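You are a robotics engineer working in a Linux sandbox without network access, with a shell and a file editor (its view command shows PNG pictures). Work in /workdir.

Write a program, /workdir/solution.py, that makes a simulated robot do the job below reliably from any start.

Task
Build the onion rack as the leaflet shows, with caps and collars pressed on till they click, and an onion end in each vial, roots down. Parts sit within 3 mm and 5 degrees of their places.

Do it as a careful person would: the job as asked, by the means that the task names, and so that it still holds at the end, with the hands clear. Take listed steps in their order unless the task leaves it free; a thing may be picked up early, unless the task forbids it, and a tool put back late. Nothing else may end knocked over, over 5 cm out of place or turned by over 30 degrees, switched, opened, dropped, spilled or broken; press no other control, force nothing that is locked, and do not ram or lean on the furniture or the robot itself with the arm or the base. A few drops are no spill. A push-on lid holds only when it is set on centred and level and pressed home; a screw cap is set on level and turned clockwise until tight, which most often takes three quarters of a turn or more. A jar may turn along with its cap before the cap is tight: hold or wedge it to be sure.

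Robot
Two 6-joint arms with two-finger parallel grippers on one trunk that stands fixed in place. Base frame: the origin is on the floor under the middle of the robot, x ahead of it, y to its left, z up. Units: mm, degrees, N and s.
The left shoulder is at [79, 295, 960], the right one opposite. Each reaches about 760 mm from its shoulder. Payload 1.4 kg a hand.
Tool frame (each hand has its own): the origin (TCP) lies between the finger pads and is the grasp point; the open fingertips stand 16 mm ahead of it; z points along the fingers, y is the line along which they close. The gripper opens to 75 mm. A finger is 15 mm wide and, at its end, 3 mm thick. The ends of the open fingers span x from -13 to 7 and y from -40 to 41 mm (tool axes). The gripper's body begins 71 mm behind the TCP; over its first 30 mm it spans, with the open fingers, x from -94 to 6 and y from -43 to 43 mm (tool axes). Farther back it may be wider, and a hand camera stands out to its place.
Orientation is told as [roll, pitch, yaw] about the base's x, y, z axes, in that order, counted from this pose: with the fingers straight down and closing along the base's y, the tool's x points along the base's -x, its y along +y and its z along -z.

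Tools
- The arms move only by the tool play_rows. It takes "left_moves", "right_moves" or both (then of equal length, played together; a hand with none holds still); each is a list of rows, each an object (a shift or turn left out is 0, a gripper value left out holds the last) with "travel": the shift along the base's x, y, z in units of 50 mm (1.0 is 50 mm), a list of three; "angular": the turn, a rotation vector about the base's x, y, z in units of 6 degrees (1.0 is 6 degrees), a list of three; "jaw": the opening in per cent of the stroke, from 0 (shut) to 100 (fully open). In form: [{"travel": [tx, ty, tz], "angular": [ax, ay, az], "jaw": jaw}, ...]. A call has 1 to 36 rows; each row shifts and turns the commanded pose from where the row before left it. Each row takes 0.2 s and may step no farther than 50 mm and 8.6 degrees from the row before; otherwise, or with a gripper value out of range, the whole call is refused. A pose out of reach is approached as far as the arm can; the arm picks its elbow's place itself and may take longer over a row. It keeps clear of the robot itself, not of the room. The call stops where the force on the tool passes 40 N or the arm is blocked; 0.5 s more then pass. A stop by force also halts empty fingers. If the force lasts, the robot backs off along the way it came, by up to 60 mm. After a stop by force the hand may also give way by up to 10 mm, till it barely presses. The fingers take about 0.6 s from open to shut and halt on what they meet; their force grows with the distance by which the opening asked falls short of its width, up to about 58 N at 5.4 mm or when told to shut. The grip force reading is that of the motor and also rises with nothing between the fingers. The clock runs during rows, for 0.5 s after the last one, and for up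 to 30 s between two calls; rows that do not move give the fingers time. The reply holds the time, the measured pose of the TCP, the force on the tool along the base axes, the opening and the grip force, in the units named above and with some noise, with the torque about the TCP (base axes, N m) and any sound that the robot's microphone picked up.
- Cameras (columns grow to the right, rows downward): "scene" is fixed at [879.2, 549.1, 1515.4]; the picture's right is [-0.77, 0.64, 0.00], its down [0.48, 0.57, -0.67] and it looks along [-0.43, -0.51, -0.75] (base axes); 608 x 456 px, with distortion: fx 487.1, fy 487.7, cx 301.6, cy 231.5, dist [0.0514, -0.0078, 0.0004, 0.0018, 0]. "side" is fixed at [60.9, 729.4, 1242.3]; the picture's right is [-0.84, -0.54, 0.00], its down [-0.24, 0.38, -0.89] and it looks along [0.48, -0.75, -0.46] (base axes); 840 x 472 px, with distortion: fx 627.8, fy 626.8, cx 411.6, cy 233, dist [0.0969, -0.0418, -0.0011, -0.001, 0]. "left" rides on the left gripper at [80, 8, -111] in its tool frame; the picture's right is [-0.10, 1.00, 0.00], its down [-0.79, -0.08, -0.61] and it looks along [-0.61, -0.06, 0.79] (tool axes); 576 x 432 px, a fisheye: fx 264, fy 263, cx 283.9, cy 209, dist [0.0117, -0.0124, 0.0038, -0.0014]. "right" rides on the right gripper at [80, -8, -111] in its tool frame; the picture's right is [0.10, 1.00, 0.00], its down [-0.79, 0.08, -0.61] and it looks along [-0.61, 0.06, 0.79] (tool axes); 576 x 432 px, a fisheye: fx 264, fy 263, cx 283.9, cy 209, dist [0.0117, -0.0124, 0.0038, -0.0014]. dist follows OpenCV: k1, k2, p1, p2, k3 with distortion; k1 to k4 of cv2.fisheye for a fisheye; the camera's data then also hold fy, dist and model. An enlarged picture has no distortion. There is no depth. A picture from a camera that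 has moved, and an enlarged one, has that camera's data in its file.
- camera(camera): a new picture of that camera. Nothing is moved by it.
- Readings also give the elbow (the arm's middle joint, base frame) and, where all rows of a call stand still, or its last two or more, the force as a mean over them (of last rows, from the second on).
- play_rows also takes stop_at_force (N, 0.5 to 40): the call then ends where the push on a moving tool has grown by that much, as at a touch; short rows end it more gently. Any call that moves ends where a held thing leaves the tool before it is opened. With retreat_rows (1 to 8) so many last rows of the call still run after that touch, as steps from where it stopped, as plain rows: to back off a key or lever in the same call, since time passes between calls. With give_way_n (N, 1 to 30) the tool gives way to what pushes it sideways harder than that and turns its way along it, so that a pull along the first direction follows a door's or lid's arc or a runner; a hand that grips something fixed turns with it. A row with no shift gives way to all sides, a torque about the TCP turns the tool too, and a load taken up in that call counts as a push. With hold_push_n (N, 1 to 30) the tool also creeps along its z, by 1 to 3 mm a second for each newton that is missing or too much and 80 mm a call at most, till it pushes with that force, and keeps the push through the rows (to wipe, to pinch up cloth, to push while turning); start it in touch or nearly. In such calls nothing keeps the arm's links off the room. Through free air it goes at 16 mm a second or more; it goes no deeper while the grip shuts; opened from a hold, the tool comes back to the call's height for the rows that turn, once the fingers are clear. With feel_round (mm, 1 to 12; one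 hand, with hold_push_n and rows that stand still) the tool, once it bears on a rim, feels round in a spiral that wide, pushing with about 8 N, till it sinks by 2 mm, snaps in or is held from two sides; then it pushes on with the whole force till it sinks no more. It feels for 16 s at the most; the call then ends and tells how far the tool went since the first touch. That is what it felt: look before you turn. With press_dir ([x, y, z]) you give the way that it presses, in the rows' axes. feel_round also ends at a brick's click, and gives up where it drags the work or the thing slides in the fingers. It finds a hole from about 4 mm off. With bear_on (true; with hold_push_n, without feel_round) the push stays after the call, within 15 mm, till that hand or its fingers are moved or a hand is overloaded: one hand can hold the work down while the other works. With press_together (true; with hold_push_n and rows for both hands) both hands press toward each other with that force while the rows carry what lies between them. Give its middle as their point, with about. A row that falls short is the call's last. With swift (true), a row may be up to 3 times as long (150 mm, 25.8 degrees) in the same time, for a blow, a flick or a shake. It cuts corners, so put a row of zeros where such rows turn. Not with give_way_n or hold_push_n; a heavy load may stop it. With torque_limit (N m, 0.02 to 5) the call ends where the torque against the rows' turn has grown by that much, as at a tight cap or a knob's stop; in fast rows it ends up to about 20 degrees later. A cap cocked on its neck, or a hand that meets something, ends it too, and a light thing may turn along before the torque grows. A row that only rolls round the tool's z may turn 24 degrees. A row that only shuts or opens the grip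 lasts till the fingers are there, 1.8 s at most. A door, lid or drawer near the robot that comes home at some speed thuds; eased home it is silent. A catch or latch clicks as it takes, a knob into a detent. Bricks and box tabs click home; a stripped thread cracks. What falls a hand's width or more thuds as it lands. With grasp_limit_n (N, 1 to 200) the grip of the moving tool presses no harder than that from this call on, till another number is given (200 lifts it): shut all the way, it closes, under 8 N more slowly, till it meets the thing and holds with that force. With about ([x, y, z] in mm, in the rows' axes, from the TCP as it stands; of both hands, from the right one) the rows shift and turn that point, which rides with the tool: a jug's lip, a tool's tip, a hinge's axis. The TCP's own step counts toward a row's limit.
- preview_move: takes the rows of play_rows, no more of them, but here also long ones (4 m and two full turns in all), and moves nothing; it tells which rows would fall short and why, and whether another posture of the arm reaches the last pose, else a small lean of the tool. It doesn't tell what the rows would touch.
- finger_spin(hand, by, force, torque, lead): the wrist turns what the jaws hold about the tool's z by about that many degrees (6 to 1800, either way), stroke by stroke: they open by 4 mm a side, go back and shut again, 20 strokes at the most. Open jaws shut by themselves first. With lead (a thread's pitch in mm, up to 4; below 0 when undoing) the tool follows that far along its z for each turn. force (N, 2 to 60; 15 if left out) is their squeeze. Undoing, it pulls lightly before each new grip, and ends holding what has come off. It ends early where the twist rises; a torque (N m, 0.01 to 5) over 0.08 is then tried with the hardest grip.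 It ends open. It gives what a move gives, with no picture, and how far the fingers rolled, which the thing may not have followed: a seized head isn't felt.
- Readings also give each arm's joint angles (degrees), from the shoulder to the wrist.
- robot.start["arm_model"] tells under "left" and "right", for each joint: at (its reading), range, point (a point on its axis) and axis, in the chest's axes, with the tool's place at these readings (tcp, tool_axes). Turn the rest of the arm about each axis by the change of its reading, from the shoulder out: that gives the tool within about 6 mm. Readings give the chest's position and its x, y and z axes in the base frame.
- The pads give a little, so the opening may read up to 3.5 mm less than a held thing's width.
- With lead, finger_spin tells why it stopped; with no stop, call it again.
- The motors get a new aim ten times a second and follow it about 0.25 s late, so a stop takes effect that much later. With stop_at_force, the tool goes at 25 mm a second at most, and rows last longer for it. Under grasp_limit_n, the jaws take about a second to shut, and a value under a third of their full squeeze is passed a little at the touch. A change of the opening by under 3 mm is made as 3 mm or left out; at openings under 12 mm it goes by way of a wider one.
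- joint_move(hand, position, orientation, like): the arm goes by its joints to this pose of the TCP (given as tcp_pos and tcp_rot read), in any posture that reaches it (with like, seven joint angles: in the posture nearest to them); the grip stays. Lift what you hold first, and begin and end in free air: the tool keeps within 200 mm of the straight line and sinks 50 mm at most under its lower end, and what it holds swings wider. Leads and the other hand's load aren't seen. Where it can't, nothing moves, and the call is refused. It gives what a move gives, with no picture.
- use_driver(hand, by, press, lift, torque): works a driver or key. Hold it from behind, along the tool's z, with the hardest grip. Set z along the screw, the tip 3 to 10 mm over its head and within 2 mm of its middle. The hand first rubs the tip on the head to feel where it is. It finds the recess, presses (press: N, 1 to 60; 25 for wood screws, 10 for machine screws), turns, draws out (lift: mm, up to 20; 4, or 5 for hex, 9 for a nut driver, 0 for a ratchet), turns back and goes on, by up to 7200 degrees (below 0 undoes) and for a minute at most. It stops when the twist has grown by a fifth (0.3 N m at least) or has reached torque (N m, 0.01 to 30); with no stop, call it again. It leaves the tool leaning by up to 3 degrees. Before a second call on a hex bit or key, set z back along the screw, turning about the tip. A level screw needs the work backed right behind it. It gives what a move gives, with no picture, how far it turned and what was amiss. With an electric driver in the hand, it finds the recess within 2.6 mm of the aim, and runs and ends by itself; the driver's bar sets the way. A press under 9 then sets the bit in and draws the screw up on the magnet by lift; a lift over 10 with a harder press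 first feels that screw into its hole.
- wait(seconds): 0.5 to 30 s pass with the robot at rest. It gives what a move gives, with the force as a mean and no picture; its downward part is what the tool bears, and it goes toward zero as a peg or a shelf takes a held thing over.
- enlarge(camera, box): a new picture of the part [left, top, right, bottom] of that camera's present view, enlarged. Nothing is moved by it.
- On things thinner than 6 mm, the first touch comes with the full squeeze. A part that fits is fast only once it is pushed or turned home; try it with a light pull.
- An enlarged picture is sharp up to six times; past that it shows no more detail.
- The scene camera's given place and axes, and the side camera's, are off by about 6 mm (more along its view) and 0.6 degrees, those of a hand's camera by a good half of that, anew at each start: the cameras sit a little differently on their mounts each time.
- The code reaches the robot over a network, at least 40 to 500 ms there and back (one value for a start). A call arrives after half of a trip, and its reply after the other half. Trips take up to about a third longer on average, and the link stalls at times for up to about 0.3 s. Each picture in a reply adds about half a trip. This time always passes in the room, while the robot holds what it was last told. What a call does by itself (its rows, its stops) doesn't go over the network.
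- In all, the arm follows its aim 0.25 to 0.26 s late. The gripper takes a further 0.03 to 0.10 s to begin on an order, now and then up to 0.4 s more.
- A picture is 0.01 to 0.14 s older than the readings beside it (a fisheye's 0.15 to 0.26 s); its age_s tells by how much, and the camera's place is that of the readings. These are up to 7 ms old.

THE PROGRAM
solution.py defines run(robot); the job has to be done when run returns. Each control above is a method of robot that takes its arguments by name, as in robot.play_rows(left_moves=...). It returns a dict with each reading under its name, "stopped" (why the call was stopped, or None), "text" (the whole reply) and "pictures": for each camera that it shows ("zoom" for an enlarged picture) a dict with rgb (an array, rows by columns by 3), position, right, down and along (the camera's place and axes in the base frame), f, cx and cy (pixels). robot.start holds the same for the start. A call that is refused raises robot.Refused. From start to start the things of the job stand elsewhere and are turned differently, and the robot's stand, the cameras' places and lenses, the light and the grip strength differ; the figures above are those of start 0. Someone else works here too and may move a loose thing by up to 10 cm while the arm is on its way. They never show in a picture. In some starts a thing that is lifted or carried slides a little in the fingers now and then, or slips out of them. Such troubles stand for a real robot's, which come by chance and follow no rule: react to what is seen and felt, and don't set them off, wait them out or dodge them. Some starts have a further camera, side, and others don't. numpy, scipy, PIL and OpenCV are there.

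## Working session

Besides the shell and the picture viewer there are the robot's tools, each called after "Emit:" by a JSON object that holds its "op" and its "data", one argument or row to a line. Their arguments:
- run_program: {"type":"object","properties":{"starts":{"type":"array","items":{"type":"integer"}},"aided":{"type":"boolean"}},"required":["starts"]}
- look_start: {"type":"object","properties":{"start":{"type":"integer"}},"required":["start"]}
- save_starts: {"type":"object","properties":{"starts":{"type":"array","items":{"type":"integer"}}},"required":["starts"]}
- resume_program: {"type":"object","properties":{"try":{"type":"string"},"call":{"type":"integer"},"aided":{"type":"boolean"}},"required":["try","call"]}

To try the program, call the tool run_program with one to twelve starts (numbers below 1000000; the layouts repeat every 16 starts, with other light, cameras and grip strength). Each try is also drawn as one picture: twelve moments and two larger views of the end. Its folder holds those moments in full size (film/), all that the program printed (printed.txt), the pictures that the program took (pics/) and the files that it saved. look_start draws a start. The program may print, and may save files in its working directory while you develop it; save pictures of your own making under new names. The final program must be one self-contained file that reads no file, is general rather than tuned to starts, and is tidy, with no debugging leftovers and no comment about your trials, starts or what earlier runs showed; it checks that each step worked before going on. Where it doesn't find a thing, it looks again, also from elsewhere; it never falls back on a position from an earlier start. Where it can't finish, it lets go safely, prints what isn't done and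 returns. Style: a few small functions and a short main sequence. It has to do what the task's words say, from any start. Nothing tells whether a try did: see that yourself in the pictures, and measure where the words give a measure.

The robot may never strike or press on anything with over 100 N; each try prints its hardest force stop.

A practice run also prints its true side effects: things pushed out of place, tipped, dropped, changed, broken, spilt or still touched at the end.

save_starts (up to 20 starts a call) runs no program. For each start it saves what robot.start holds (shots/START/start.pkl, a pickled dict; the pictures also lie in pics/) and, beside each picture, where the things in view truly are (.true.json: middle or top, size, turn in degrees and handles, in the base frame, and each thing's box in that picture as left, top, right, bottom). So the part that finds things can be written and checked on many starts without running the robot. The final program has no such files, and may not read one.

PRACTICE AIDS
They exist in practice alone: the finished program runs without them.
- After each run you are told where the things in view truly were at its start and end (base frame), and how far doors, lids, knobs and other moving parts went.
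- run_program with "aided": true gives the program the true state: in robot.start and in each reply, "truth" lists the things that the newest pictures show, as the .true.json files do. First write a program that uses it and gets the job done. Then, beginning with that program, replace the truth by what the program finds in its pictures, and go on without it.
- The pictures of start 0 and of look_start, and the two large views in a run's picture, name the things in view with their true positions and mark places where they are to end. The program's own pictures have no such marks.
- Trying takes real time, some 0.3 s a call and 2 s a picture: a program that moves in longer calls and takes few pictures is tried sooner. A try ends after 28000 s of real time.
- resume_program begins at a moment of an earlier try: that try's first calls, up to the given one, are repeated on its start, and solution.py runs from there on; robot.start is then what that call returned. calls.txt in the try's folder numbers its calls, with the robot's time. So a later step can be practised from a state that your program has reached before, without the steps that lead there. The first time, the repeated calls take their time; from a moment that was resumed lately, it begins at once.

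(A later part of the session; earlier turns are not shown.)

```bash
cd /workdir; cat src/1_* src/2_* src/5_*
```

```text
"""Builds the green onion rack: posts, rail, caps, vials, collars and onions, in the leaflet's order.

Poses are 4 x 4 matrices in mm, angles are in degrees. Each arm first calibrates itself on the slate base, and
every part is then found, gripped, lined up and checked by fitting its outline to the hand cameras' pictures.
"""
from collections import namedtuple
from contextlib import suppress
from functools import lru_cache
from itertools import product

import cv2
import numpy as np
from scipy import ndimage
from scipy.optimize import least_squares
from scipy.spatial.transform import Rotation

X, Y, Z = np.eye(3)
inv = np.linalg.inv
norm = np.linalg.norm


class Trouble(Exception):
    """A step did not work out."""


# ---------------------------------------------------------------- geometry

def shift(*v):
    v = np.asarray(v[0] if len(v) == 1 else v, float)
    pose = np.tile(np.eye(4), v.shape[:-1] + (1, 1))
    pose[..., :3, 3] = v
    return pose


def turn(axis, angle):
    angle = np.radians(angle)
    i, j = {'x': (1, 2), 'y': (2, 0), 'z': (0, 1)}[axis]
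    pose = np.tile(np.eye(4), np.shape(angle) + (1, 1))
    pose[..., i, i] = pose[..., j, j] = np.cos(angle)
    pose[..., j, i], pose[..., i, j] = np.sin(angle), -np.sin(angle)
    return pose


def frame(axes, origin):
    pose = shift(origin)
    pose[:3, :3] = Rotation.from_matrix(axes).as_matrix()
    return pose


def twist(v):
    """The pose for three shifts and a rotation vector."""
    pose = shift(v[:3])
    pose[:3, :3] = cv2.Rodrigues(np.radians(v[3:]))[0]
    return pose


def gap_between(a, b):
    """The shift and the rotation vector, both in base axes, that lead from pose a to pose b."""
    spin = Rotation.from_matrix(b[:3, :3] @ a[:3, :3].T).as_rotvec(degrees=True)
    return np.r_[b[:3, 3] - a[:3, 3], spin]


def displaced(pose, v):
    """The pose shifted, and turned about its own origin, by v in base axes."""
    return shift(pose[:3, 3]) @ twist(v) @ shift(-pose[:3, 3]) @ pose


def carry(pose, points):
    return np.asarray(points, float) @ np.swapaxes(pose[..., :3, :3], -1, -2) + pose[..., None, :3, 3]


def raised(pose, height):
    return shift(0, 0, height) @ pose


def yaw_of(pose):
    return np.degrees(np.arctan2(pose[1, 0], pose[0, 0]))


def tilt_of(pose):
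    return np.degrees(np.arccos(np.clip(pose[2, 2], -1, 1)))


def wrap(angle, period=360):
    return (angle + period / 2) % period - period / 2


def grid(xs, ys, step, z):
    x, y = np.meshgrid(np.arange(*xs, step), np.arange(*ys, step), indexing='ij')
    return np.dstack([x, y, np.full(x.shape, z)])


def tool_pose(point, heading, pitch):
    """The tool at a point with its pads upright, its fingers leaning by pitch from straight down toward heading."""
    return shift(point) @ turn('z', heading) @ turn('y', 180 - np.asarray(pitch))


# ---------------------------------------------------------------- the parts

TABLE = 740.0
SOCKETS, WELLS = (-132, 132), (-84, -28, 28, 84)
# A part is a stack of boxes and cylinders, each (half length, half width, radius, bottom, top), from its foot up.
SHAPES = {
    'base': [(155, 45, 0, 0, 28)],
    'rail': [(152, 25, 0, 0, 12)],
    'post': [(12.8, 12.8, 0, 0.2, 57.8), (0, 0, 6, 58, 77), (0, 0, 4, 77, 80)],
    'cap': [(0, 0, 12, 0, 17.8)],
    'vial': [(0, 0, 16, 0, 88)],
    'collar': [(0, 0, 12.3, 0, 7), (0, 0, 17, 7, 19)],
    'onion': [(0, 0, 4.4, 0, 120), (0, 0, 0.1, 120, 135)],
    'leaflet': [(1, 212, 0, 0, 300)],
}
# Openings in a part's top, each (place along x, half side, radius).
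HOLES = {
    'base': [(x, 13.5, 0) for x in SOCKETS] + [(x, 0, 16.7) for x in WELLS],
    'rail': [(x, 0, 6.6) for x in SOCKETS] + [(x, 0, 16.7) for x in WELLS],
    'collar': [(0, 0, 12)],
}
# An onion's outline from its roots up, and the rings that show in a vial's glass, as (radius, height).
ONION = [(5.2, 0.3), (5, 4), (3.2, 8.9), (5.7, 12.3), (6.4, 20.4), (5.5, 40), (5.1, 70), (4.75, 122.6), (2.6, 124.3),
         (2.45, 129), (0.7, 135)]
VIAL = [(16, 4.2), (13.5, 4.2), (16, 88), (13.5, 87.5)]
# In the leaflet's order: each kind's places along the base and its foot's height there. Then, counted from there, the
# heights at which the foot is lined up, meets its hole or peg, has entered, may be let go, and is meant to be let go.
Seat = namedtuple('Seat', 'places height hover mouth entered free drop')
SEATS = {
    'post': Seat(SOCKETS, 14, 42, 14, 7, 5, 0),
    'rail': Seat((0,), 72, 50, 22, 17, 17, 0),
    'cap': Seat(SOCKETS, 84, 38, 10, 6, 0, 0),
    'vial': Seat(WELLS, 14, 98, 70, 62, 9, 0),
    'collar': Seat(WELLS, 95, 35, 7, 4, 0, 0),
    'onion': Seat(WELLS, 18, 114, 96, 84, 50, 35),
}


class Thing:
    """A part or an obstacle at a pose."""

    def __init__(self, kind, pose, solids=None):
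        self.kind, self.pose, self.solids = kind, pose, solids or SHAPES[kind]
        self.height = self.solids[-1][4]

    @property
    def middle(self):
        return carry(self.pose, [[0, 0, self.height / 2]])[0]

    @property
    def skin(self):
        """Points all round the thing."""
        points = [outline(hx, hy, radius, z, 14)[0] for hx, hy, radius, low, high in self.solids
                  for z in np.linspace(low, high, 2 + int((high - low) / 30))]
        return carry(self.pose, np.vstack(points))

    def moved(self, motion):
        return Thing(self.kind, motion @ self.pose, self.solids)

    def distance(self, points):
        """How far points lie outside the thing."""
        p = carry(inv(self.pose), points)
        best = np.inf
        for hx, hy, radius, low, high in self.solids:
            dx, dy = np.abs(p[..., 0]) - hx, np.abs(p[..., 1]) - hy
            side = np.hypot(np.maximum(dx, 0), np.maximum(dy, 0)) + np.minimum(np.maximum(dx, dy), 0) - radius
            end = np.maximum(low - p[..., 2], p[..., 2] - high)
            outside = np.hypot(np.maximum(side, 0), np.maximum(end, 0))
            best = np.minimum(best, outside + np.minimum(np.maximum(side, end), 0))
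        return best

    def hides(self, eye, points, margin):
        """Which points the thing, grown by the margin, hides from the eye, or each from its own eye."""
        start = carry(inv(self.pose), np.atleast_2d(eye))
        ray = carry(inv(self.pose), points) - start + 1e-9
        hidden = np.zeros(len(points), bool)
        for hx, hy, radius, low, high in self.solids:
            a = (np.array([-hx - radius, -hy - radius, low]) - margin - start) / ray
            b = (np.array([hx + radius, hy + radius, high]) + margin - start) / ray
            enter, leave = np.minimum(a, b).max(1), np.maximum(a, b).min(1)
            if radius:
                length = (ray[:, :2] ** 2).sum(1)
                nearest = -(ray * start)[:, :2].sum(1) / length
                chord = nearest ** 2 - ((start[:, :2] ** 2).sum(1) - (radius + margin) ** 2) / length
                half = np.sqrt(np.maximum(chord, 0))
                enter, leave = np.maximum(enter, nearest - half), np.minimum(leave, nearest + half)
            hidden |= (enter < leave) & (enter < 1) & (leave > 0)
        return hidden

    def edges(self, eye):
        """Points on the edges that the thing shows to the eye, and the edges' directions there."""
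        ex, ey, _ = carry(inv(self.pose), [eye])[0] + 1e-9
        points, directions = joined(self.lines(ex, ey))
        shown = ~self.hides(eye, carry(self.pose, points), -0.15)
        lines = [(points[shown], directions[shown])]
        if self.kind == 'vial':
            lines += [outline(0, 0, radius, z, 3 if z < 10 else 2) for radius, z in VIAL]
            lines += [segment((*side, 8), (*side, 86), 2.5) for side in flanks(13.5, ex, ey)]
        points, directions = joined(lines)
        return carry(self.pose, points), directions @ self.pose[:3, :3].T

    def lines(self, ex, ey):
        """The thing's edges and its outline from one side, in its own axes."""
        if self.kind == 'onion':
            return [outline(0, 0, 4.7, 0, 2)] + [segment((*a * side, low), (*b * side, high), 3)
                    for side in flanks(1, ex, ey) for (a, low), (b, high) in zip(ONION, ONION[1:])]
        step = 5.0 if self.kind in ('base', 'rail') else 2.0
        lines = [outline(half, half, radius, self.height, step, x) for x, half, radius in HOLES.get(self.kind, [])]
        for hx, hy, radius, low, high in self.solids:
            if self.kind != 'vial':
                lines.append(outline(hx, hy, radius, high, step))
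            if self.kind != 'base':
                corners = flanks(radius, ex, ey) if radius else [(hx, hy), (-hx, hy), (-hx, -hy), (hx, -hy)]
                lines += [segment((*corner, low), (*corner, high), 2.0) for corner in corners]
                lines.append(outline(hx, hy, radius, low, step))
        return lines


def joined(pieces):
    return [np.vstack(column) for column in zip(*pieces)]


def flanks(radius, ex, ey):
    """The two points of a circle that make its outline, seen from a point in its plane."""
    angles = np.arctan2(ey, ex) + np.array([-1, 1]) * np.arccos(min(1, radius / np.hypot(ex, ey)))
    return radius * np.c_[np.cos(angles), np.sin(angles)]


def resting(kind, yaw):
    """A part's pose where it rests over the origin."""
    return turn('z', yaw) @ (shift(-80, 0, 5.5) @ turn('y', 90) if kind == 'onion' else np.eye(4))


def level(pose):
    """The pose stood upright on the table."""
    return shift(*pose[:2, 3], TABLE) @ turn('z', yaw_of(pose))


def segment(a, b, step):
    a, b = np.array(a, float), np.array(b, float)
    count = max(3, int(norm(b - a) / step))
    return a + np.outer((np.arange(count) + 0.5) / count, b - a), np.tile((b - a) / norm(b - a), (count, 1))


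def outline(hx, hy, radius, z, step, x=0):
    """Points and directions round a level circle or rectangle."""
    if radius:
        a = np.linspace(0, 2 * np.pi, max(12, int(2 * np.pi * radius / step)), endpoint=False)
        return np.c_[x + radius * np.cos(a), radius * np.sin(a), z + 0 * a], np.c_[-np.sin(a), np.cos(a), 0 * a]
    corners = [(x + hx, hy, z), (x - hx, hy, z), (x - hx, -hy, z), (x + hx, -hy, z)]
    return joined(segment(corners[i - 1], corners[i], step) for i in range(4))



# ---------------------------------------------------------------- planning grasps and ways

Grip = namedtuple('Grip', 'gap shut headings holds')
ROUND, SQUARE = np.arange(0, 360, 10)[:, None], np.arange(0, 360, 10).reshape(4, 9)
OBLONG = np.array([[82, 90, 98], [262, 270, 278]])
# The fingers close from gap to shut: all the way on hard parts, only a little under its width on an onion. Headings in
# one column are alike by the part's symmetry. A hold is x and z in the part, x and z in the tool, the part's width
# there and what speaks against it. The rail is held by a web between two of its holes.
GRIPS = {
    'post': Grip(42, 0, SQUARE, [(0, 49, 0, 7, 26, 0), (0, 71, 0, 8, 12, 3)]),
    'rail': Grip(50, 0, OBLONG, [(x, 12, *tool, 28.5, cost + abs(x) / 30) for x in (0, -56, 56)
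                                 for tool, cost in (((-3, 3.8), 0), ((-2, 8.3), 2))]),
    'cap': Grip(40, 0, ROUND, [(0, 13, 0, 8, 24, 0), (0, 14, 0, 12, 24, 1), (0, 14, -5, 14, 24, 4)]),
    'vial': Grip(46, 0, ROUND, [(0, 79, 0, 8, 32, 0), (0, 84, 0, 8, 32, 1.5)]),
    'collar': Grip(48, 0, ROUND, [(0, 15, 0, 8, 34, 0), (0, 16, 0, 12, 34, 2)]),
    'onion': Grip(28, 9, ROUND, [(0, 72, 0, z, 11, cost) for z, cost in ((9, 0), (11.5, 0.5), (13, 1), (14, 2))]),
}
PITCHES = np.arange(-120, 121, 3)


def hand_balls(gap):
    """Balls, each (x, y, z, radius) in tool axes, that fill the hand and its camera."""
    balls = [(88, y, -120, 16) for y in (-8, 8)] + [(x, 0, -123, 9) for x in (25, 45, 65)]
    balls += [(x, y, -72, 19) for x in (-84, -57, -31, -5) for y in (-32, 0, 32)]
    balls += [(-43, 0, z, radius) for z, radius in ((-105, 38), (-140, 38), (-190, 52))]
    for z, back, radius in (14.7, 6.5, 1.3), (8, 13, 1.8), (0, 20, 2.5), (-10, 29, 4), (-22, 40, 7), (-44, 85, 13):
        for x in np.linspace(6.5 - radius, radius - back, 3 + int(back / 20)):
            balls += [(x, side * (gap / 2 + radius), z, radius) for side in (-1, 1)]
    return np.array(balls, float)


def room(poses, balls, things):
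    """How far each ball, at each pose, is from the table and the things."""
    centres = carry(poses, balls[:, :3])
    distance = centres[..., 2] - TABLE
    for thing in things:
        distance = np.minimum(distance, thing.distance(centres))
    return distance - balls[:, 3]


@lru_cache
def grasps(kind):
    """The tool poses, in a part's axes, that hold it, and what speaks against each; both as [symmetry, grasp]."""
    grip, poses, costs = GRIPS[kind], [], []
    for x, z, side, depth, width, cost in grip.holds:
        poses.append(tool_pose([x, 0, z], grip.headings[..., None], PITCHES) @ shift(-side, 0, -depth))
        balls = hand_balls(width + 0.5)
        fouled = (Thing(kind, np.eye(4)).distance(carry(poses[-1], balls[:, :3])) < balls[:, 3]).any(-1)
        if kind == 'rail':
            slant = np.maximum(PITCHES - 24, 0) / 8
            poses[-1][0] = shift(np.outer(-1 - 0.9 * slant, Y)) @ poses[-1][0]
            poses[-1][1] = turn('z', 180) @ poses[-1][0]
            fouled[:] = np.abs(PITCHES - 27) > 27
            cost = cost + slant ** 2 + 4 * (grip.headings[..., None] % 90 > 0)
        costs.append(np.where(fouled, np.inf, cost))
    count = len(grip.headings)
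    return np.stack(poses, 2).reshape(count, -1, 4, 4), np.stack(costs, 2).reshape(count, -1)


def strain(arm, poses, gap, things):
    """What speaks against tool poses: joints near their limits, a leaning hand, things that are close by or that block
    the camera's view, and a likeness to poses at which something went wrong."""
    costs = np.full(len(poses), np.inf)
    usable = np.flatnonzero((inverse(inv(arm.foot) @ poses)[1] > -30) & (poses[:, 2, 2] < 0.3))
    q, slack = arm.solve(poses[usable])
    slack = np.minimum(slack, arm.solve(raised(poses[usable], 40))[1] + 6)
    usable, q, slack = (values[slack > 2] for values in (usable, q, slack))
    poses = poses[usable]
    free = room(poses, hand_balls(gap), things)
    eyes, spots = (raised(poses, 25) @ arm.mount)[:, :3, 3], carry(poses, [8 * Z])[:, 0]
    unlike = [(((poses - pose) / [0.3, 0.3, 0.3, 40]) ** 2).sum((1, 2)) for pose in arm.mishaps]
    costs[usable] = (np.where(free.min(-1) > 0.5, 0.5 * np.exp(-np.maximum(free, 0) / 4).sum(-1), np.inf)
                     + 6 * np.exp(-slack / 8) + (q[:, 4] / 50) ** 2 + (q[:, 5] / 70) ** 2
                     + ((poses[:, 2, 0] + 0.25) / 0.5) ** 2 + 10 * np.maximum(poses[:, 2, 2] + 0.3, 0)
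                     + 30 * np.any([thing.hides(eyes, spots, 1) for thing in things], 0)
                     + 6 * np.exp(np.negative(unlike)).sum(0))
    return costs


Stop = namedtuple('Stop', 'pose costs')
Move = namedtuple('Move', 'cost arm grasp goal')


def rate(arms, kind, pose, things):
    """A part's pose with what each grasp would cost each arm there."""
    poses, costs = grasps(kind)
    usable = np.isfinite(costs)
    near = [thing for thing in things if thing.distance(pose[None, :3, 3])[0] < 330]
    rated = {arm: costs.copy() for arm in arms}
    for arm in arms:
        rated[arm][usable] += strain(arm, pose @ poses[usable], GRIPS[kind].gap, near)
    return Stop(pose, rated)


def best_move(kind, start, end):
    """The best arm and grasp to take a part from one stop to another, and the goal turned to suit that grasp."""
    moves = []
    for arm in start.costs:
        first, second = start.costs[arm], end.costs[arm]
        total = first.min(0) + second.min(0)
        k = total.argmin()
        poses = grasps(kind)[0][:, k]
        grasp = poses[first[:, k].argmin()]
        moves.append(Move(total[k], arm, grasp, end.pose @ poses[second[:, k].argmin()] @ inv(grasp)))
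    return min(moves, key=lambda move: move.cost)


def free_poses(arms, kind, table, things):
    """Poses just over the table, in easy reach and well clear of everything, at which a part can be put down."""
    cells = grid((150, 800), (-720, 560), 5, TABLE + 4)
    clear = np.min([thing.distance(cells) for thing in things] + [-table.distance(cells) - 10], 0)
    spots = cells[6:90:3, ::3].reshape(-1, 3) - 4 * Z
    poses = []
    for yaw in {'onion': range(0, 360, 30), 'rail': range(0, 180, 20), 'post': range(0, 90, 30)}.get(kind, [0]):
        points = spots[:, None] + Thing(kind, resting(kind, yaw)).skin
        space = sample(clear, (points - cells[0, 0])[..., 1::-1] / 5).min(1)
        for arm in arms:
            merit = np.minimum(space, 55) - 0.1 * np.abs(norm(spots[:, :2] - arm.foot[:2, 3], axis=1) - 380)
            merit[space < 12] = -np.inf
            for _ in range(3):
                if np.isfinite(merit.max()):
                    spot = spots[merit.argmax()]
                    poses.append(shift(spot + 3 * Z) @ resting(kind, yaw))
                    merit[norm(spots - spot, axis=1) < 70] = -np.inf
    return poses


def bulk(arm):
    """Balls in tool axes that fill the hand, as wide as it is or will be, and its load."""
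    balls = hand_balls(max(arm.gap, arm.jaw * FULL_GAP / 100))
    return np.vstack([balls, np.pad(arm.load.skin, ((0, 0), (0, 1)))]) if arm.load else balls


def travel(arm, pose, things):
    """Takes the hand, with its load, up, over the things and down to a pose."""
    balls, start = bulk(arm), arm.true(arm.target)

    def way(height, straight, paces):
        above = [raised(end, max(0, height - room(end, balls, []).min())) for end in (start, pose)]
        legs = zip((start, *above), (*above, pose), paces, (True, straight, True))
        return np.clip(np.vstack([arm.route(*leg) for leg in legs]), *LIMITS)

    def shortfall(path):
        poses = arm.true(path)
        free = room(poses, balls, things).min(1)
        wanted = [free[end] + 0.25 * norm(poses[:, :2, 3] - poses[end, :2, 3], axis=1) for end in (0, -1)]
        jump = np.abs(np.diff(path, axis=0)).max()
        return max(0, (np.minimum(np.minimum(*wanted), 20) - free).max() - 1) + 100 * (jump > 8)

    best = (np.inf,)
    for height, straight in product(range(100, 300, 20), (False, True)):
        best = min(best, (shortfall(way(height, straight, (8, 8, 8))), height, straight))
        if best[0] == 0:
            break
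    path = way(*best[1:], (25, 40, 25))
    if not arm.play([*path, path[-1], path[-1]]) and norm(gap_between(arm.pose, pose)) > 25:
        raise Trouble(f'the {arm.side} arm was stopped on its way')
    arm.rest()


def park(arm, things):
    pose = tool_pose([270, arm.sign * 380, 1000], 0, 0)
    if norm(gap_between(arm.pose, pose)) > 30:
        travel(arm, pose, things)
```

```bash
cd /workdir; cat src/4_* src/8_* src/9_*
```

```text
# ---------------------------------------------------------------- the arms

UPPER, FORE, WRIST = 264.0, np.array([245.0, 0, 60]), 74.0
TOOL = turn('y', 90) @ shift(44, 0, 166.3)
LIMITS = np.array([[-100, -45, 0, -88, -88, -118], [100, 100, 150, 88, 88, 118]])
# How far each motor trails its command, and each link its motor.
FRICTION = np.array([0.18, 0.62, 0.33, 0.25, 0.34, 0.36])
PLAY = np.array([0.13, 0, 0, 0, 0.07, 0.07])
SAG = np.array([[0, 0.54, 0, 0, 0, 0], [0, 0.46, 0.28, 0, 0, 0], [0, 0.2, 0.12, 1, 0, 0]])
STIFFNESS = np.array([80.0, 80, 80, 10, 10, 10])
FULL_GAP = 75.0
FINGERTIP = np.array([6.0, 1.5, 16.0])
# A finger's corners as (x, distance from its pad, z) in tool axes.
FINGER = np.array([(x, y, z) for x, thick, z in [(6.5, 2.5, 16), (-6.5, 2.5, 16), (7, 6, -10), (-29, 6, -10),
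                                                 (7, 23, -52), (-60, 16, -38), (7, 23, -62), (-98, 23, -50)]
                   for y in (0, thick)])


def hand_pieces(gap):
    """The corners of the two fingers and of the gripper's body in tool axes."""
    fingers = [(FINGER + [0, gap / 2, 0]) * [1, side, 1] for side in (-1, 1)]
    half = max(45, gap / 2 + 25)
    return fingers + [np.array([(x, y, z) for x in (8, -98) for y in np.linspace(-half, half, 7) for z in (-58, -88)])]


def forward(q):
    """The tool's pose, seen from the shoulder's foot, for the joint angles."""
    a, b, c, d, e, f = np.moveaxis(q, -1, 0)
    return (turn('z', a) @ shift(20, 0, 0) @ turn('y', b) @ shift(0, 0, UPPER) @ turn('y', c - 90) @ shift(FORE)
            @ turn('y', d) @ shift(WRIST, 0, 0) @ turn('z', e) @ turn('x', f) @ TOOL)


def inverse(pose):
    """The joint angles for tool poses, or as near as the arm reaches, and how far they are inside its limits."""
    hand = pose @ inv(TOOL)
    a = np.degrees(np.arctan2(hand[..., 1, 3], hand[..., 0, 3]))
    hand = turn('z', -a) @ hand
    pitch = np.arctan2(-hand[..., 2, 0], hand[..., 0, 0])
    e, f = np.degrees([np.arcsin(np.clip(hand[..., 1, 0], -1, 1)), np.arctan2(-hand[..., 1, 2], hand[..., 1, 1])])
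    out, up = hand[..., 0, 3] - 20 - WRIST * np.cos(pitch), hand[..., 2, 3] + WRIST * np.sin(pitch)
    fore = norm(FORE)
    beyond = np.maximum(np.hypot(out, up) - (UPPER + fore - 1.5), 0)
    span = np.hypot(out, up) - beyond
    bend = np.degrees(np.arccos(np.clip((span ** 2 - UPPER ** 2 - fore ** 2) / (2 * UPPER * fore), -1, 1)))
    lean = np.arccos(np.clip((UPPER ** 2 + span ** 2 - fore ** 2) / (2 * UPPER * span), -1, 1))
    b, c = np.degrees(np.arctan2(out, up) - lean), bend + np.degrees(np.arctan2(FORE[2], FORE[0]))
    d = np.degrees(pitch) - (b + c - 90)
    q = np.stack([a, b, c, d, e, f], -1)
    return q, np.minimum(bend - 5 - beyond, np.minimum(q - LIMITS[0], LIMITS[1] - q).min(-1))


def sag(q):
    """How far the links hang below their motors."""
    upper, fore, hand = np.sin(np.radians(np.moveaxis(np.cumsum(q[..., 1:4], -1) - [0, 14, 0], -1, 0)))
    return np.stack([upper, fore, hand], -1) @ SAG


class Arm:
    """One arm with its gripper and camera. Its poses are true ones: the readings, corrected by the calibration."""

    def __init__(self, robot, side):
        self.robot, self.side, self.sign = robot, side, 1 if side == 'left' else -1
        self.reply, self.jaw, self.load, self.clicks, self.mishaps = robot.start, 100.0, None, 0, []
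        joints = np.array(self.reply['arm_model'][side]['point']) + self.reply['chest position']
        self.foot = self.shoulder = shift(*joints[0, :2], joints[1, 2])
        self.zero, self.flex, self.offset = np.zeros(6), np.eye(4), twist([0, 0, 0, 0, -1, 0])
        self.mount = self.given_mount = inv(self.reading) @ View(self.reply['pictures'][side]).pose
        self.q, self.brightest = self.joints(self.reading), 0
        self.restart()

    @property
    def reading(self):
        roll, pitch, yaw = self.reply[self.side + '_tcp_rot']
        spin = turn('z', yaw) @ turn('y', pitch) @ turn('x', roll) @ turn('y', 180)
        return shift(self.reply[self.side + '_tcp_pos']) @ spin

    @property
    def gap(self):
        return self.reply[self.side + '_finger_gap']

    @property
    def grips(self):
        """Whether there is something between the fingers."""
        return self.gap > 3 and self.reply[self.side + '_grip_force'] > 0.8

    @property
    def pose(self):
        return self.true(self.q)

    @property
    def held(self):
        """The part in the hand, where it is now."""
        return self.load.moved(self.pose)

    def joints(self, reading):
        return inverse(inv(self.shoulder) @ reading)[0]

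    def origin(self, links):
        """Where the arm seems to stand. The readings are offset to make up for the joints' mean error, but this fades
        as the elbow straightens."""
        bend = np.maximum(links[..., 2] - 13.8, 0)
        outward = (turn('z', links[..., 0]) @ turn('y', links[..., 1] + bend / 2))[..., :3, 2]
        share = np.minimum(33 * np.sin(np.radians(bend / 2)) / (np.abs(outward @ self.offset[:3, 3]) + 1e-9), 1)
        return self.foot @ (np.eye(4) + share[..., None, None] * (self.offset - np.eye(4)))

    def true(self, q):
        links = q + self.zero + sag(q + self.zero)
        return self.origin(links) @ forward(links) @ self.flex

    def solve(self, pose):
        links = np.array([0, 0, 90, 0, 0, 0])
        for _ in range(4):
            links, slack = inverse(inv(self.origin(links)) @ pose @ inv(self.flex))
        return links - sag(links - sag(links)) - self.zero, slack

    def restart(self):
        """Takes the arm to be commanded to where it stands, as it is after a stop."""
        self.aim, self.target, self.lag, self.way = self.reading, self.q, np.zeros(6), np.zeros(6)

    def play(self, path, gap=None, **options):
        """Sends the arm through joint angles, a row each, and tells whether it got through without a stop."""
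        rows = []
        self.jaw = self.jaw if gap is None else float(np.clip(100 * gap / FULL_GAP, 0, 100))
        for q in path:
            self.way, self.target = np.clip(self.way + (q - self.target) / 0.06, -1, 1), q
            aim = self.shoulder @ forward(q + self.lag + (FRICTION + PLAY) * self.way)
            step, self.aim = gap_between(self.aim, aim), aim
            count = int(max(norm(step[:3]) / 48, norm(step[3:]) / 8.3)) + 1
            step = step / count / [50, 50, 50, 6, 6, 6]
            rows += count * [{'travel': step[:3].tolist(), 'angular': step[3:].tolist(), 'jaw': self.jaw}]
        for first in range(0, len(rows), 36):
            self.reply = self.robot.play_rows(**{self.side + '_moves': rows[first:first + 36]}, **options)
            self.clicks += any(word in str(self.reply.get('heard')) for word in ('snap', 'click'))
            motors = self.joints(self.reading)
            self.q = np.clip(self.q, motors - PLAY, motors + PLAY)
            stopped = self.reply['stopped'] or 'short by' in self.reply['text']
            if stopped:
                self.restart()
            if self.load and (not self.grips or 'left the tool' in str(self.reply['stopped'])):
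                kind, self.load = self.load.kind, None
                raise Trouble(f'the {kind} slipped out of the fingers')
            if stopped:
                return False
        return True

    def route(self, start, end, pace, straight):
        """Joint angles from one pose to another, about pace mm apart, easing in and out."""
        step = gap_between(start, end)
        count = int(max(norm(step[:3]), norm(step[3:]) * 5) / pace * 1.5) + 1
        shares = (1 - np.cos(np.linspace(0, np.pi, count + 1)[1:])) / 2
        if straight:
            return self.solve(np.array([displaced(start, share * step) for share in shares]))[0]
        return np.outer(1 - shares, self.solve(start)[0]) + np.outer(shares, self.solve(end)[0])

    def glide(self, pose, pace=40.0, straight=True, **options):
        path = self.route(self.true(self.target), pose, pace, straight)
        return self.play([*path, path[-1], path[-1]], **options)

    def bear(self, steps, point):
        """Goes through steps, each a pose, the force to push with there through a point of the tool, and its rows."""
        path = [self.target]
        for pose, force, rows in steps:
            q = self.solve(pose)[0]
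            spots = carry(self.true(q + 0.01 * np.vstack([np.zeros(6), np.eye(6)])), [point])[:, 0]
            torque = np.degrees((spots[1:] - spots[0]) / 0.01 @ force) / 1000
            path += list(np.linspace(path[-1], q + np.degrees(torque / STIFFNESS), rows + 1)[1:])
        return self.play([*path[1:], path[-1]])

    def relax(self):
        """Stops pushing, and stays where the arm is."""
        rows = int(np.abs(self.target - self.q).max() / 2) + 2
        self.play(np.linspace(self.target, self.q, rows + 1)[1:])

    def rest(self):
        """Learns by how much the arm, hanging free, is off its target."""
        self.lag, self.target = self.lag + self.target - self.q, self.q

    def descend(self, pose, heights):
        """Comes down over a pose through free air by stages, each of which corrects the error of the one before."""
        for height in heights:
            self.rest()
            self.glide(raised(pose, height), 10)

    def view(self, picture):
        """Makes a view of this hand's picture, with the true camera pose and the hand masked."""
        view = View(picture)
        view.q = self.joints(view.pose @ inv(self.given_mount)) + self.q - self.joints(self.reading)
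        view.pose = self.true(view.q) @ self.mount
        for piece in hand_pieces(self.gap):
            view.cover(carry(view.pose @ inv(self.mount), piece))
        return view

    def look(self, points=None, margin=12):
        """Takes a wide picture, or an enlarged one round the points."""
        if points is None:
            return self.view(self.robot.camera(camera=self.side)['pictures'][self.side])
        wide = View(self.robot.start['pictures'][self.side])
        wide.pose = self.pose @ self.mount
        pixels, size = wide.project(points), np.array(wide.rgb.shape[1::-1])
        half = np.clip(np.ptp(pixels, axis=0).max() / 2 + margin, 50, 170)
        centre = np.clip((pixels.min(0) + pixels.max(0)) / 2, half, size - half)
        box = [int(edge) for edge in (*(centre - half), *(centre + half))]
        return self.view(self.robot.enlarge(camera=self.side, box=box)['pictures']['zoom'])

    def find_fingertips(self):
        """Corrects the camera's place on the hand from where it sees the two open fingertips. Each call adds a picture
        with another background, and only the fingers stay dark in all of them."""
        tips = np.array([(FINGERTIP + [0, FULL_GAP / 2, 0]) * [1, side, 1] for side in (-1, 1)])
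        self.mount = self.given_mount
        view = self.look(carry(self.pose, tips), 25)
        view.pose = self.mount
        self.brightest = np.maximum(self.brightest, ndimage.gaussian_filter(view.rgb.max(2).astype(float), 0.8))
        seen = []
        for u, v in view.project(tips).astype(int):
            half = int(0.085 * view.focal[0])
            left, top = max(u - half, 0), max(v - half, 0)
            patch = self.brightest[top:v + half, left:u + half]
            labels, _ = ndimage.label(patch < np.percentile(patch, [3, 60]) @ [0.6, 0.4])
            rows, columns = np.nonzero(labels == np.bincount(labels[-1], labels[-1] > 0).argmax())
            seen.append([left + columns[rows <= rows.min() + 0.004 * view.focal[0]].mean(), top + rows.min() - 0.5])
        fit = least_squares(lambda x: (view.project(tips + x) - seen).ravel(), np.zeros(3))
        if np.abs(fit.fun).max() > 0.007 * view.focal[0] or norm(fit.x) > 20:
            return False
        self.mount = shift(-fit.x) @ self.given_mount
        return True

    def calibrate(self, sightings, base):
        """Fits the arm's errors to sightings of the base, each the joint angles and the camera's pose as seen from the
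        base. Returns where this arm finds the base, starting from a rough pose."""
        q, seen = (np.array(column) for column in zip(*sightings))
        usual = inverse(tool_pose([(x, self.sign * y, -130) for x in (250, 400) for y in (-250, 50)], 0, 0))[0]
        spread = np.array([[0.8, 0.4, 0.4, 3, 3, 3], [1.5, 1.5, 1.5, 0.4, 0.4, 0.4], [15, 15, 15, 0.3, 0.3, 1],
                           [60, 60, 0.5, 0.01, 0.01, 15]])

        def adopt(x):
            self.zero, flex, offset, move = x.reshape(4, 6) * spread
            self.flex, self.offset = twist(flex), twist(offset - [0, 0, 0, 0, 1, 0])
            return displaced(base, move)

        def misfit(x):
            errors = [gap_between(a, b) for a, b in zip(adopt(x) @ seen, self.true(q) @ self.mount)]
            strays = (self.true(usual) - self.shoulder @ forward(usual))[:, :3, 3]
            return np.r_[(errors / np.repeat([1.2, 0.2], 3)).ravel(), strays.ravel() / 4, x]

        return adopt(least_squares(misfit, np.zeros(24), loss='soft_l1').x)


# ---------------------------------------------------------------- handling parts

SEEN = 0.4  # the share of its edges by which a thing counts as seen
# Some parts go straight down into their places. After a miss, the aim is nudged along the camera's line of sight, where
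# it is least sure. The others are drawn in sideways, and after a miss that way is swung round.
NUDGES = {'rail': 2, 'cap': 2.5, 'onion': 6}
ATTEMPTS = [(0, 0), (0, 0), (40, -1), (-40, 1), (0, -2)]


def look_round(arm, things, margin=12):
    return arm.look(None if things[0].kind == 'rail' else np.vstack([thing.skin for thing in things]), margin)


def lift(arm, height):
    arm.glide(raised(arm.pose, height), 10)
    arm.rest()


def attainable(arm, pose, things):
    return arm.solve(pose)[1] > -2 and room(pose, hand_balls(arm.gap), things).min() > -4


def line_up(bench, arm, part, grasp):
    """Brings the open fingers down round a loose part, and looks at it twice on the way."""
    others = bench.things(part)
    yaw = 0.01 if GRIPS[part.kind].headings is ROUND and tilt_of(part.pose) < 45 else 4
    flat = part.kind in STANDS and room(part.pose @ grasp, hand_balls(0), []).min() < 4
    travel(arm, raised(part.pose @ grasp, 45), bench.things())
    for heights, reach, turns in ([22], 16, yaws_of(part)), ([9, -3 * flat], 3, [0]):
        view = look_round(arm, [part], 8 + 1.5 * reach)
        if refit(view, [part], others, shift(part.middle), [6, 6, 2, 0.3, 0.3, yaw], reach, turns, SEEN) < SEEN:
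            raise Trouble(f'the {part.kind} is not where it was seen')
        if not attainable(arm, raised(part.pose @ grasp, 2), others):
            raise Trouble(f'the {part.kind} cannot be gripped as planned')
        arm.descend(part.pose @ grasp, heights)


def pick(bench, arm, part, grasp):
    """Grips a loose part and lifts it."""
    grip = GRIPS[part.kind]
    bench.make_room(arm)
    arm.jaw = 100 * grip.gap / FULL_GAP
    line_up(bench, arm, part, grasp)
    error = gap_between(np.eye(4), inv(arm.pose) @ part.pose @ grasp)
    arm.play([arm.target] * 6, gap=grip.shut, grasp_limit_n=200 if grip.shut else 60)
    if not arm.grips or all(abs(arm.gap + 1.5 - hold[4]) > 3.5 for hold in grip.holds):
        arm.play([arm.target] * 2, gap=grip.gap)
        lift(arm, 35)
        raise Trouble(f'the fingers did not close properly on the {part.kind}')
    arm.load = Thing(part.kind, twist(error * [1, 0, 1, 0, 1, 0]) @ inv(grasp))
    bench.loose.remove(part)
    lift(arm, 30)


def release(arm):
    arm.relax()
    kind, arm.load = arm.load.kind, None
    arm.play([arm.target] * 2, gap=GRIPS[kind].gap)
    lift(arm, 35)


def look_at_load(arm, view, others):
    """Corrects the load's pose in the hand from a picture, and tells whether it is seen. It turns most easily about
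    the line of the grip, but a slim onion does not show that to the camera."""
    tool = view.pose @ inv(arm.mount)
    part, pivot = arm.load.moved(tool), tool @ shift(0, 0, 8) @ turn('x', 90)
    swing = {'rail': 35, 'onion': 0}.get(part.kind, 20)
    spread = [3, 3, 1, 1, 1, 2] if swing else [3, 0.5, 1, 1, 1, 0.2]
    share = refit(view, [part], others, pivot, spread, 7, range(-swing, swing + 1, 5), SEEN)
    arm.load.pose = inv(tool) @ part.pose
    return share >= SEEN


def tool_for(arm, goal, height=0, aside=(0, 0, 0), spin=(0, 0, 0)):
    """The tool's pose that has the load's foot at a height over its goal, moved aside and turned about that foot."""
    return displaced(raised(goal, height), np.r_[aside, spin]) @ inv(arm.load.pose)


def set_down(bench, arm, goal):
    """Puts the load down on the table, under a pose just over it."""
    travel(arm, tool_for(arm, goal, 25), bench.things())
    look_at_load(arm, look_round(arm, [arm.held]), bench.things())
    arm.descend(tool_for(arm, goal), [10, 3])
    arm.rest()
    arm.bear([(tool_for(arm, goal, -3), -1 * Z, 4)], np.zeros(3))
    bench.loose.append(Thing(arm.load.kind, raised(goal, -3)))
    release(arm)


def put_away(bench, arm):
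    """Puts the load down wherever that is easiest, leaning no more than the way it sits in the hand demands."""
    kind, grip, skin = arm.load.kind, GRIPS[arm.load.kind], Thing(arm.load.kind, np.eye(4)).skin
    poses = np.reshape(free_poses([arm], kind, bench.table, bench.things()), (-1, 1, 4, 4))
    poses = (poses @ turn('z', grip.headings[:, 0] - grip.headings[0, 0])).reshape(-1, 4, 4)
    bench.make_room(arm)
    for lean in 0, 12, -12, 25, -25, 45, -45:
        goals = poses @ twist(np.r_[0, 0, 0, lean * arm.load.pose[1, :3]])
        goals[:, 2, 3] += carry(poses, skin)[..., 2].min(1) - carry(goals, skin)[..., 2].min(1)
        costs = strain(arm, raised(goals, 3) @ inv(arm.load.pose), grip.gap, bench.things())
        if np.isfinite(costs).any():
            set_down(bench, arm, goals[costs.argmin()])
            bench.loose[-1].pose = raised(poses[costs.argmin()], -3)
            return
    raise Trouble(f'there is no room to put the {kind} down')


def sight(bench, arm, goal, reach):
    """Corrects what is known of the load and of the rack by a look at both. Returns where the goal, which is given in
    the base's axes, then lies."""
    kind, seat = arm.load.kind, SEATS[arm.load.kind]
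    mouth = Thing('mouth', raised(bench.rack[0].pose @ goal, seat.mouth), [(28, 28, 0, -10, 0)])
    view = look_round(arm, [arm.held, mouth])
    if not look_at_load(arm, view, bench.rack):
        raise Trouble(f'the {kind} is not in the hand as it was gripped')
    if kind == 'onion':
        view = look_round(arm, [mouth], 80)
    share = refit(view, bench.rack, [arm.held], shift(mouth.pose[:3, 3]), [4, 4, 3, 0.5, 0.5, 1], reach, least=SEEN)
    if share < SEEN and (kind != 'onion' or view.shows(view.project(mouth.skin)).mean() > 0.7):
        raise Trouble('the rack is not where it was seen')
    place = bench.rack[0].pose @ goal
    if not attainable(arm, tool_for(arm, place, max(0, seat.free - 3)), bench.things()):
        raise Trouble(f'the {kind} cannot be put in as it now sits in the hand')
    return place


def height_over(arm, goal):
    """How far the load's highest end is over its goal."""
    return (arm.held.skin - Thing(arm.load.kind, goal).skin)[:, 2].max()


def way_in(arm, goal, swing):
    """The level direction in which the load's foot is drawn into its hole, or zeros if it is to go straight down."""
    if arm.load.kind in NUDGES:
        return np.zeros(3)
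    way = turn('z', swing)[:3, :3] @ (arm.foot - goal)[:3, 3] * [1, 1, 0]
    if arm.load.kind == 'post':
        way = max((goal[:3, :3] @ [a, b, 0] for a in (-1, 1) for b in (-1, 1)), key=way.dot) * [1, 1, 0]
    return way / norm(way)


def slanted(arm, goal, way, height):
    """The tool's pose that has the load's foot at a height, a little short of its hole, its leading edge dipped."""
    return tool_for(arm, goal, height, -7 * way, 8 * np.cross(Z, way))


def enter(arm, goal, way):
    """Lowers the load's foot into the mouth of its hole. A dipped edge is drawn against the hole's wall first."""
    seat = SEATS[arm.load.kind]
    start = slanted(arm, goal, way, seat.mouth)
    arm.descend(start, [9, 4.5])
    arm.rest()
    if way.any():
        steps = [(start, -2 * Z, 4), (raised(shift(7 * way) @ start, -1), 2 * way - 2.5 * Z, 6),
                 (tool_for(arm, goal, seat.mouth - 3), 1.5 * way - 2.5 * Z, 5)]
    else:
        steps = [(raised(start, -3), 0 * Z, 3)]
    arm.bear(steps + [(tool_for(arm, goal, max(0, seat.mouth - 12)), -2 * Z, 4)], arm.load.pose[:3, 3])
    return height_over(arm, goal) < seat.entered


def sink(arm, goal):
    """Lowers a part that has entered its hole, and rocks it about the hole's mouth if it catches."""
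    seat = SEATS[arm.load.kind]
    mouth = shift(goal[:3, 3] + (seat.mouth - 6) * Z)
    for rock in 0, 2, 3.5:
        steps, height = [], height_over(arm, goal)
        if rock:
            for angle in np.arange(20) * 40:
                cone = twist(np.r_[0, 0, 0, min(1, angle / 360) * rock * turn('z', angle)[:3, 0]])
                steps.append((mouth @ cone @ inv(mouth) @ tool_for(arm, goal, height - 3), -2.5 * Z, 1))
        elif height > seat.drop + 25:
            steps.append((tool_for(arm, goal, seat.drop + 14), 0 * Z, 10))
        push = 0 if seat.drop else -2
        arm.bear(steps + [(tool_for(arm, goal, seat.drop + 2), push * Z, 5)], arm.load.pose[:3, 3])
        if height_over(arm, goal) < seat.free:
            return True
    return False


def press(arm, goal):
    """Presses the load home, harder and harder until it clicks."""
    foot, pose = arm.load.pose[:3, 3], arm.pose
    for force in 12, 19, 26, 32:
        if arm.clicks or not arm.bear([(pose, -force * Z, 4), (pose, -force * Z, 2)], foot):
            break
    arm.bear([(pose, -2 * Z, 5)], foot)
    return arm.clicks > 0


def check_seat(bench, arm, part):
    """Looks at a part that has been put in. Counts it to the rack or, if it is not seated, to the loose parts."""
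    place = inv(bench.rack[0].pose) @ part.pose
    for spread, reach in ([0.5, 0.5, 4, 2, 2, 0.5], 8), ([3, 3, 8, 5, 5, 2], 20):
        view = look_round(arm, [part])
        sure = refit(view, bench.rack, [part], shift(part.middle), [3, 3, 2, 0.5, 0.5, 1], 5, least=SEEN) > 0.5
        part.pose = bench.rack[0].pose @ place
        seen = Thing(part.kind, part.pose)
        share = refit(view, [seen], bench.rack, shift(part.pose[:3, 3]), spread, reach)
        if sure and share > 0.55 and norm(seen.middle - part.middle) < (6 if part.kind == 'onion' else 3.5):
            return bench.rack.append(part)
        lift(arm, 20)
    if not sure or share < 0.65:
        raise Trouble(f'the {part.kind} is not to be seen in its place')
    bench.loose.append(seen)


def insert(bench, arm, goal):
    """Sets the load into its place on the rack and lets go of it."""
    kind, seat, place = arm.load.kind, SEATS[arm.load.kind], goal
    goal = inv(bench.rack[0].pose) @ goal
    arm.clicks = 0
    travel(arm, slanted(arm, place, way_in(arm, place, 0), seat.hover), bench.things())
    for attempt, (swing, nudge) in enumerate(ATTEMPTS):
        way, aside = way_in(arm, place, swing), shift(nudge * NUDGES.get(kind, 0) * np.cross(arm.pose[:3, 1], Z))
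        if attempt:
            arm.glide(slanted(arm, aside @ place, way, seat.hover), 10)
        place = sight(bench, arm, goal, 10)
        arm.descend(slanted(arm, aside @ place, way, seat.mouth), [(seat.hover - seat.mouth) / 2 + 1])
        place = sight(bench, arm, goal, 4)
        if (enter(arm, aside @ place, way) or arm.clicks) and (sink if seat.free else press)(arm, place):
            release(arm)
            part = Thing(kind, place)
            return check_seat(bench, arm, part) if seat.free else bench.rack.append(part)
        arm.relax()
        lift(arm, seat.mouth + 16 - height_over(arm, place))
    raise Trouble(f'the {kind} does not go into its place')


# ---------------------------------------------------------------- the job

DETOUR = 8
QUARTERS = [(450, 250), (450, -300), (620, -200), (620, 150)]


def plan(bench, kind):
    """The easiest next move for a loose part of a kind: the part, the move, and whether it ends on the rack. If no
    grasp suits both where the part lies and where it belongs, it is first put down elsewhere."""
    arms, things, drop = bench.arms, bench.things(), SEATS[kind].drop
    starts = {part: rate(arms, kind, part.pose, bench.things(part)) for part in bench.loose if part.kind == kind}
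    if not starts:
        raise Trouble(f'no loose {kind} is to be seen')
    ends = [rate(arms, kind, raised(bench.seat(kind, x), drop), things) for x in bench.vacant(kind)]
    options = []
    for (part, start), end in product(starts.items(), ends):
        move = best_move(kind, start, end)
        options.append((move.cost, part, move._replace(goal=raised(move.goal, -drop)), True))
    if min(option[0] for option in options) > 3 * DETOUR:
        for pose in free_poses(arms, kind, bench.table, things):
            stop = rate(arms, kind, pose, things)
            onward = min(best_move(kind, stop, end).cost for end in ends)
            for part, start in starts.items():
                move = best_move(kind, start, stop)
                options.append((move.cost + onward + DETOUR, part, move, False))
    cost, *choice = min(options, key=lambda option: option[0])
    if not np.isfinite(cost):
        raise Trouble(f'no hand can take the next {kind} to its place')
    return choice


def advance(bench, kind):
    """Makes the next move with a part of a kind, and remembers the tool's pose if that goes wrong."""
    bench.set_rack(bench.rack[0].pose)
    part, move, final = plan(bench, kind)
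    pose = part.pose @ move.grasp
    try:
        pick(bench, move.arm, part, move.grasp)
        pose = move.goal @ move.grasp
        (insert if final else set_down)(bench, move.arm, move.goal)
    except Trouble:
        move.arm.mishaps.append(pose)
        bench.focus = pose[:2, 3]
        raise


def empty_hands(bench):
    for arm in bench.arms:
        if arm.load:
            put_away(bench, arm)


def install(bench, kind):
    """Puts all parts of a kind onto the rack. After each mishap it looks round again."""
    for attempt in range(6 + 3 * len(SEATS[kind].places)):
        try:
            if bench.focus is not None:
                look_again(bench, kind)
                empty_hands(bench)
            if bench.vacant(kind):
                advance(bench, kind)
            if not bench.vacant(kind):
                return
        except Trouble as trouble:
            print(f'Looking again: {trouble}.')
            if bench.focus is None:
                bench.focus = QUARTERS[attempt % 4]
    raise Trouble(f'not every {kind} could be put in')


def run(robot):
    bench = Bench(robot)
    try:
        survey(bench)
        for kind in SEATS:
            install(bench, kind)
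        print('The rack is built.')
    except (Trouble, robot.Refused) as trouble:
        missing = [f'{len(bench.vacant(kind))} x {kind}' for kind in SEATS if bench.vacant(kind)]
        print(f'Not done, because {trouble}. Still to be put in: {", ".join(missing)}.')
        with suppress(Trouble, robot.Refused):
            empty_hands(bench)
    for arm in bench.arms:
        with suppress(Trouble, robot.Refused):
            park(arm, bench.things())
```

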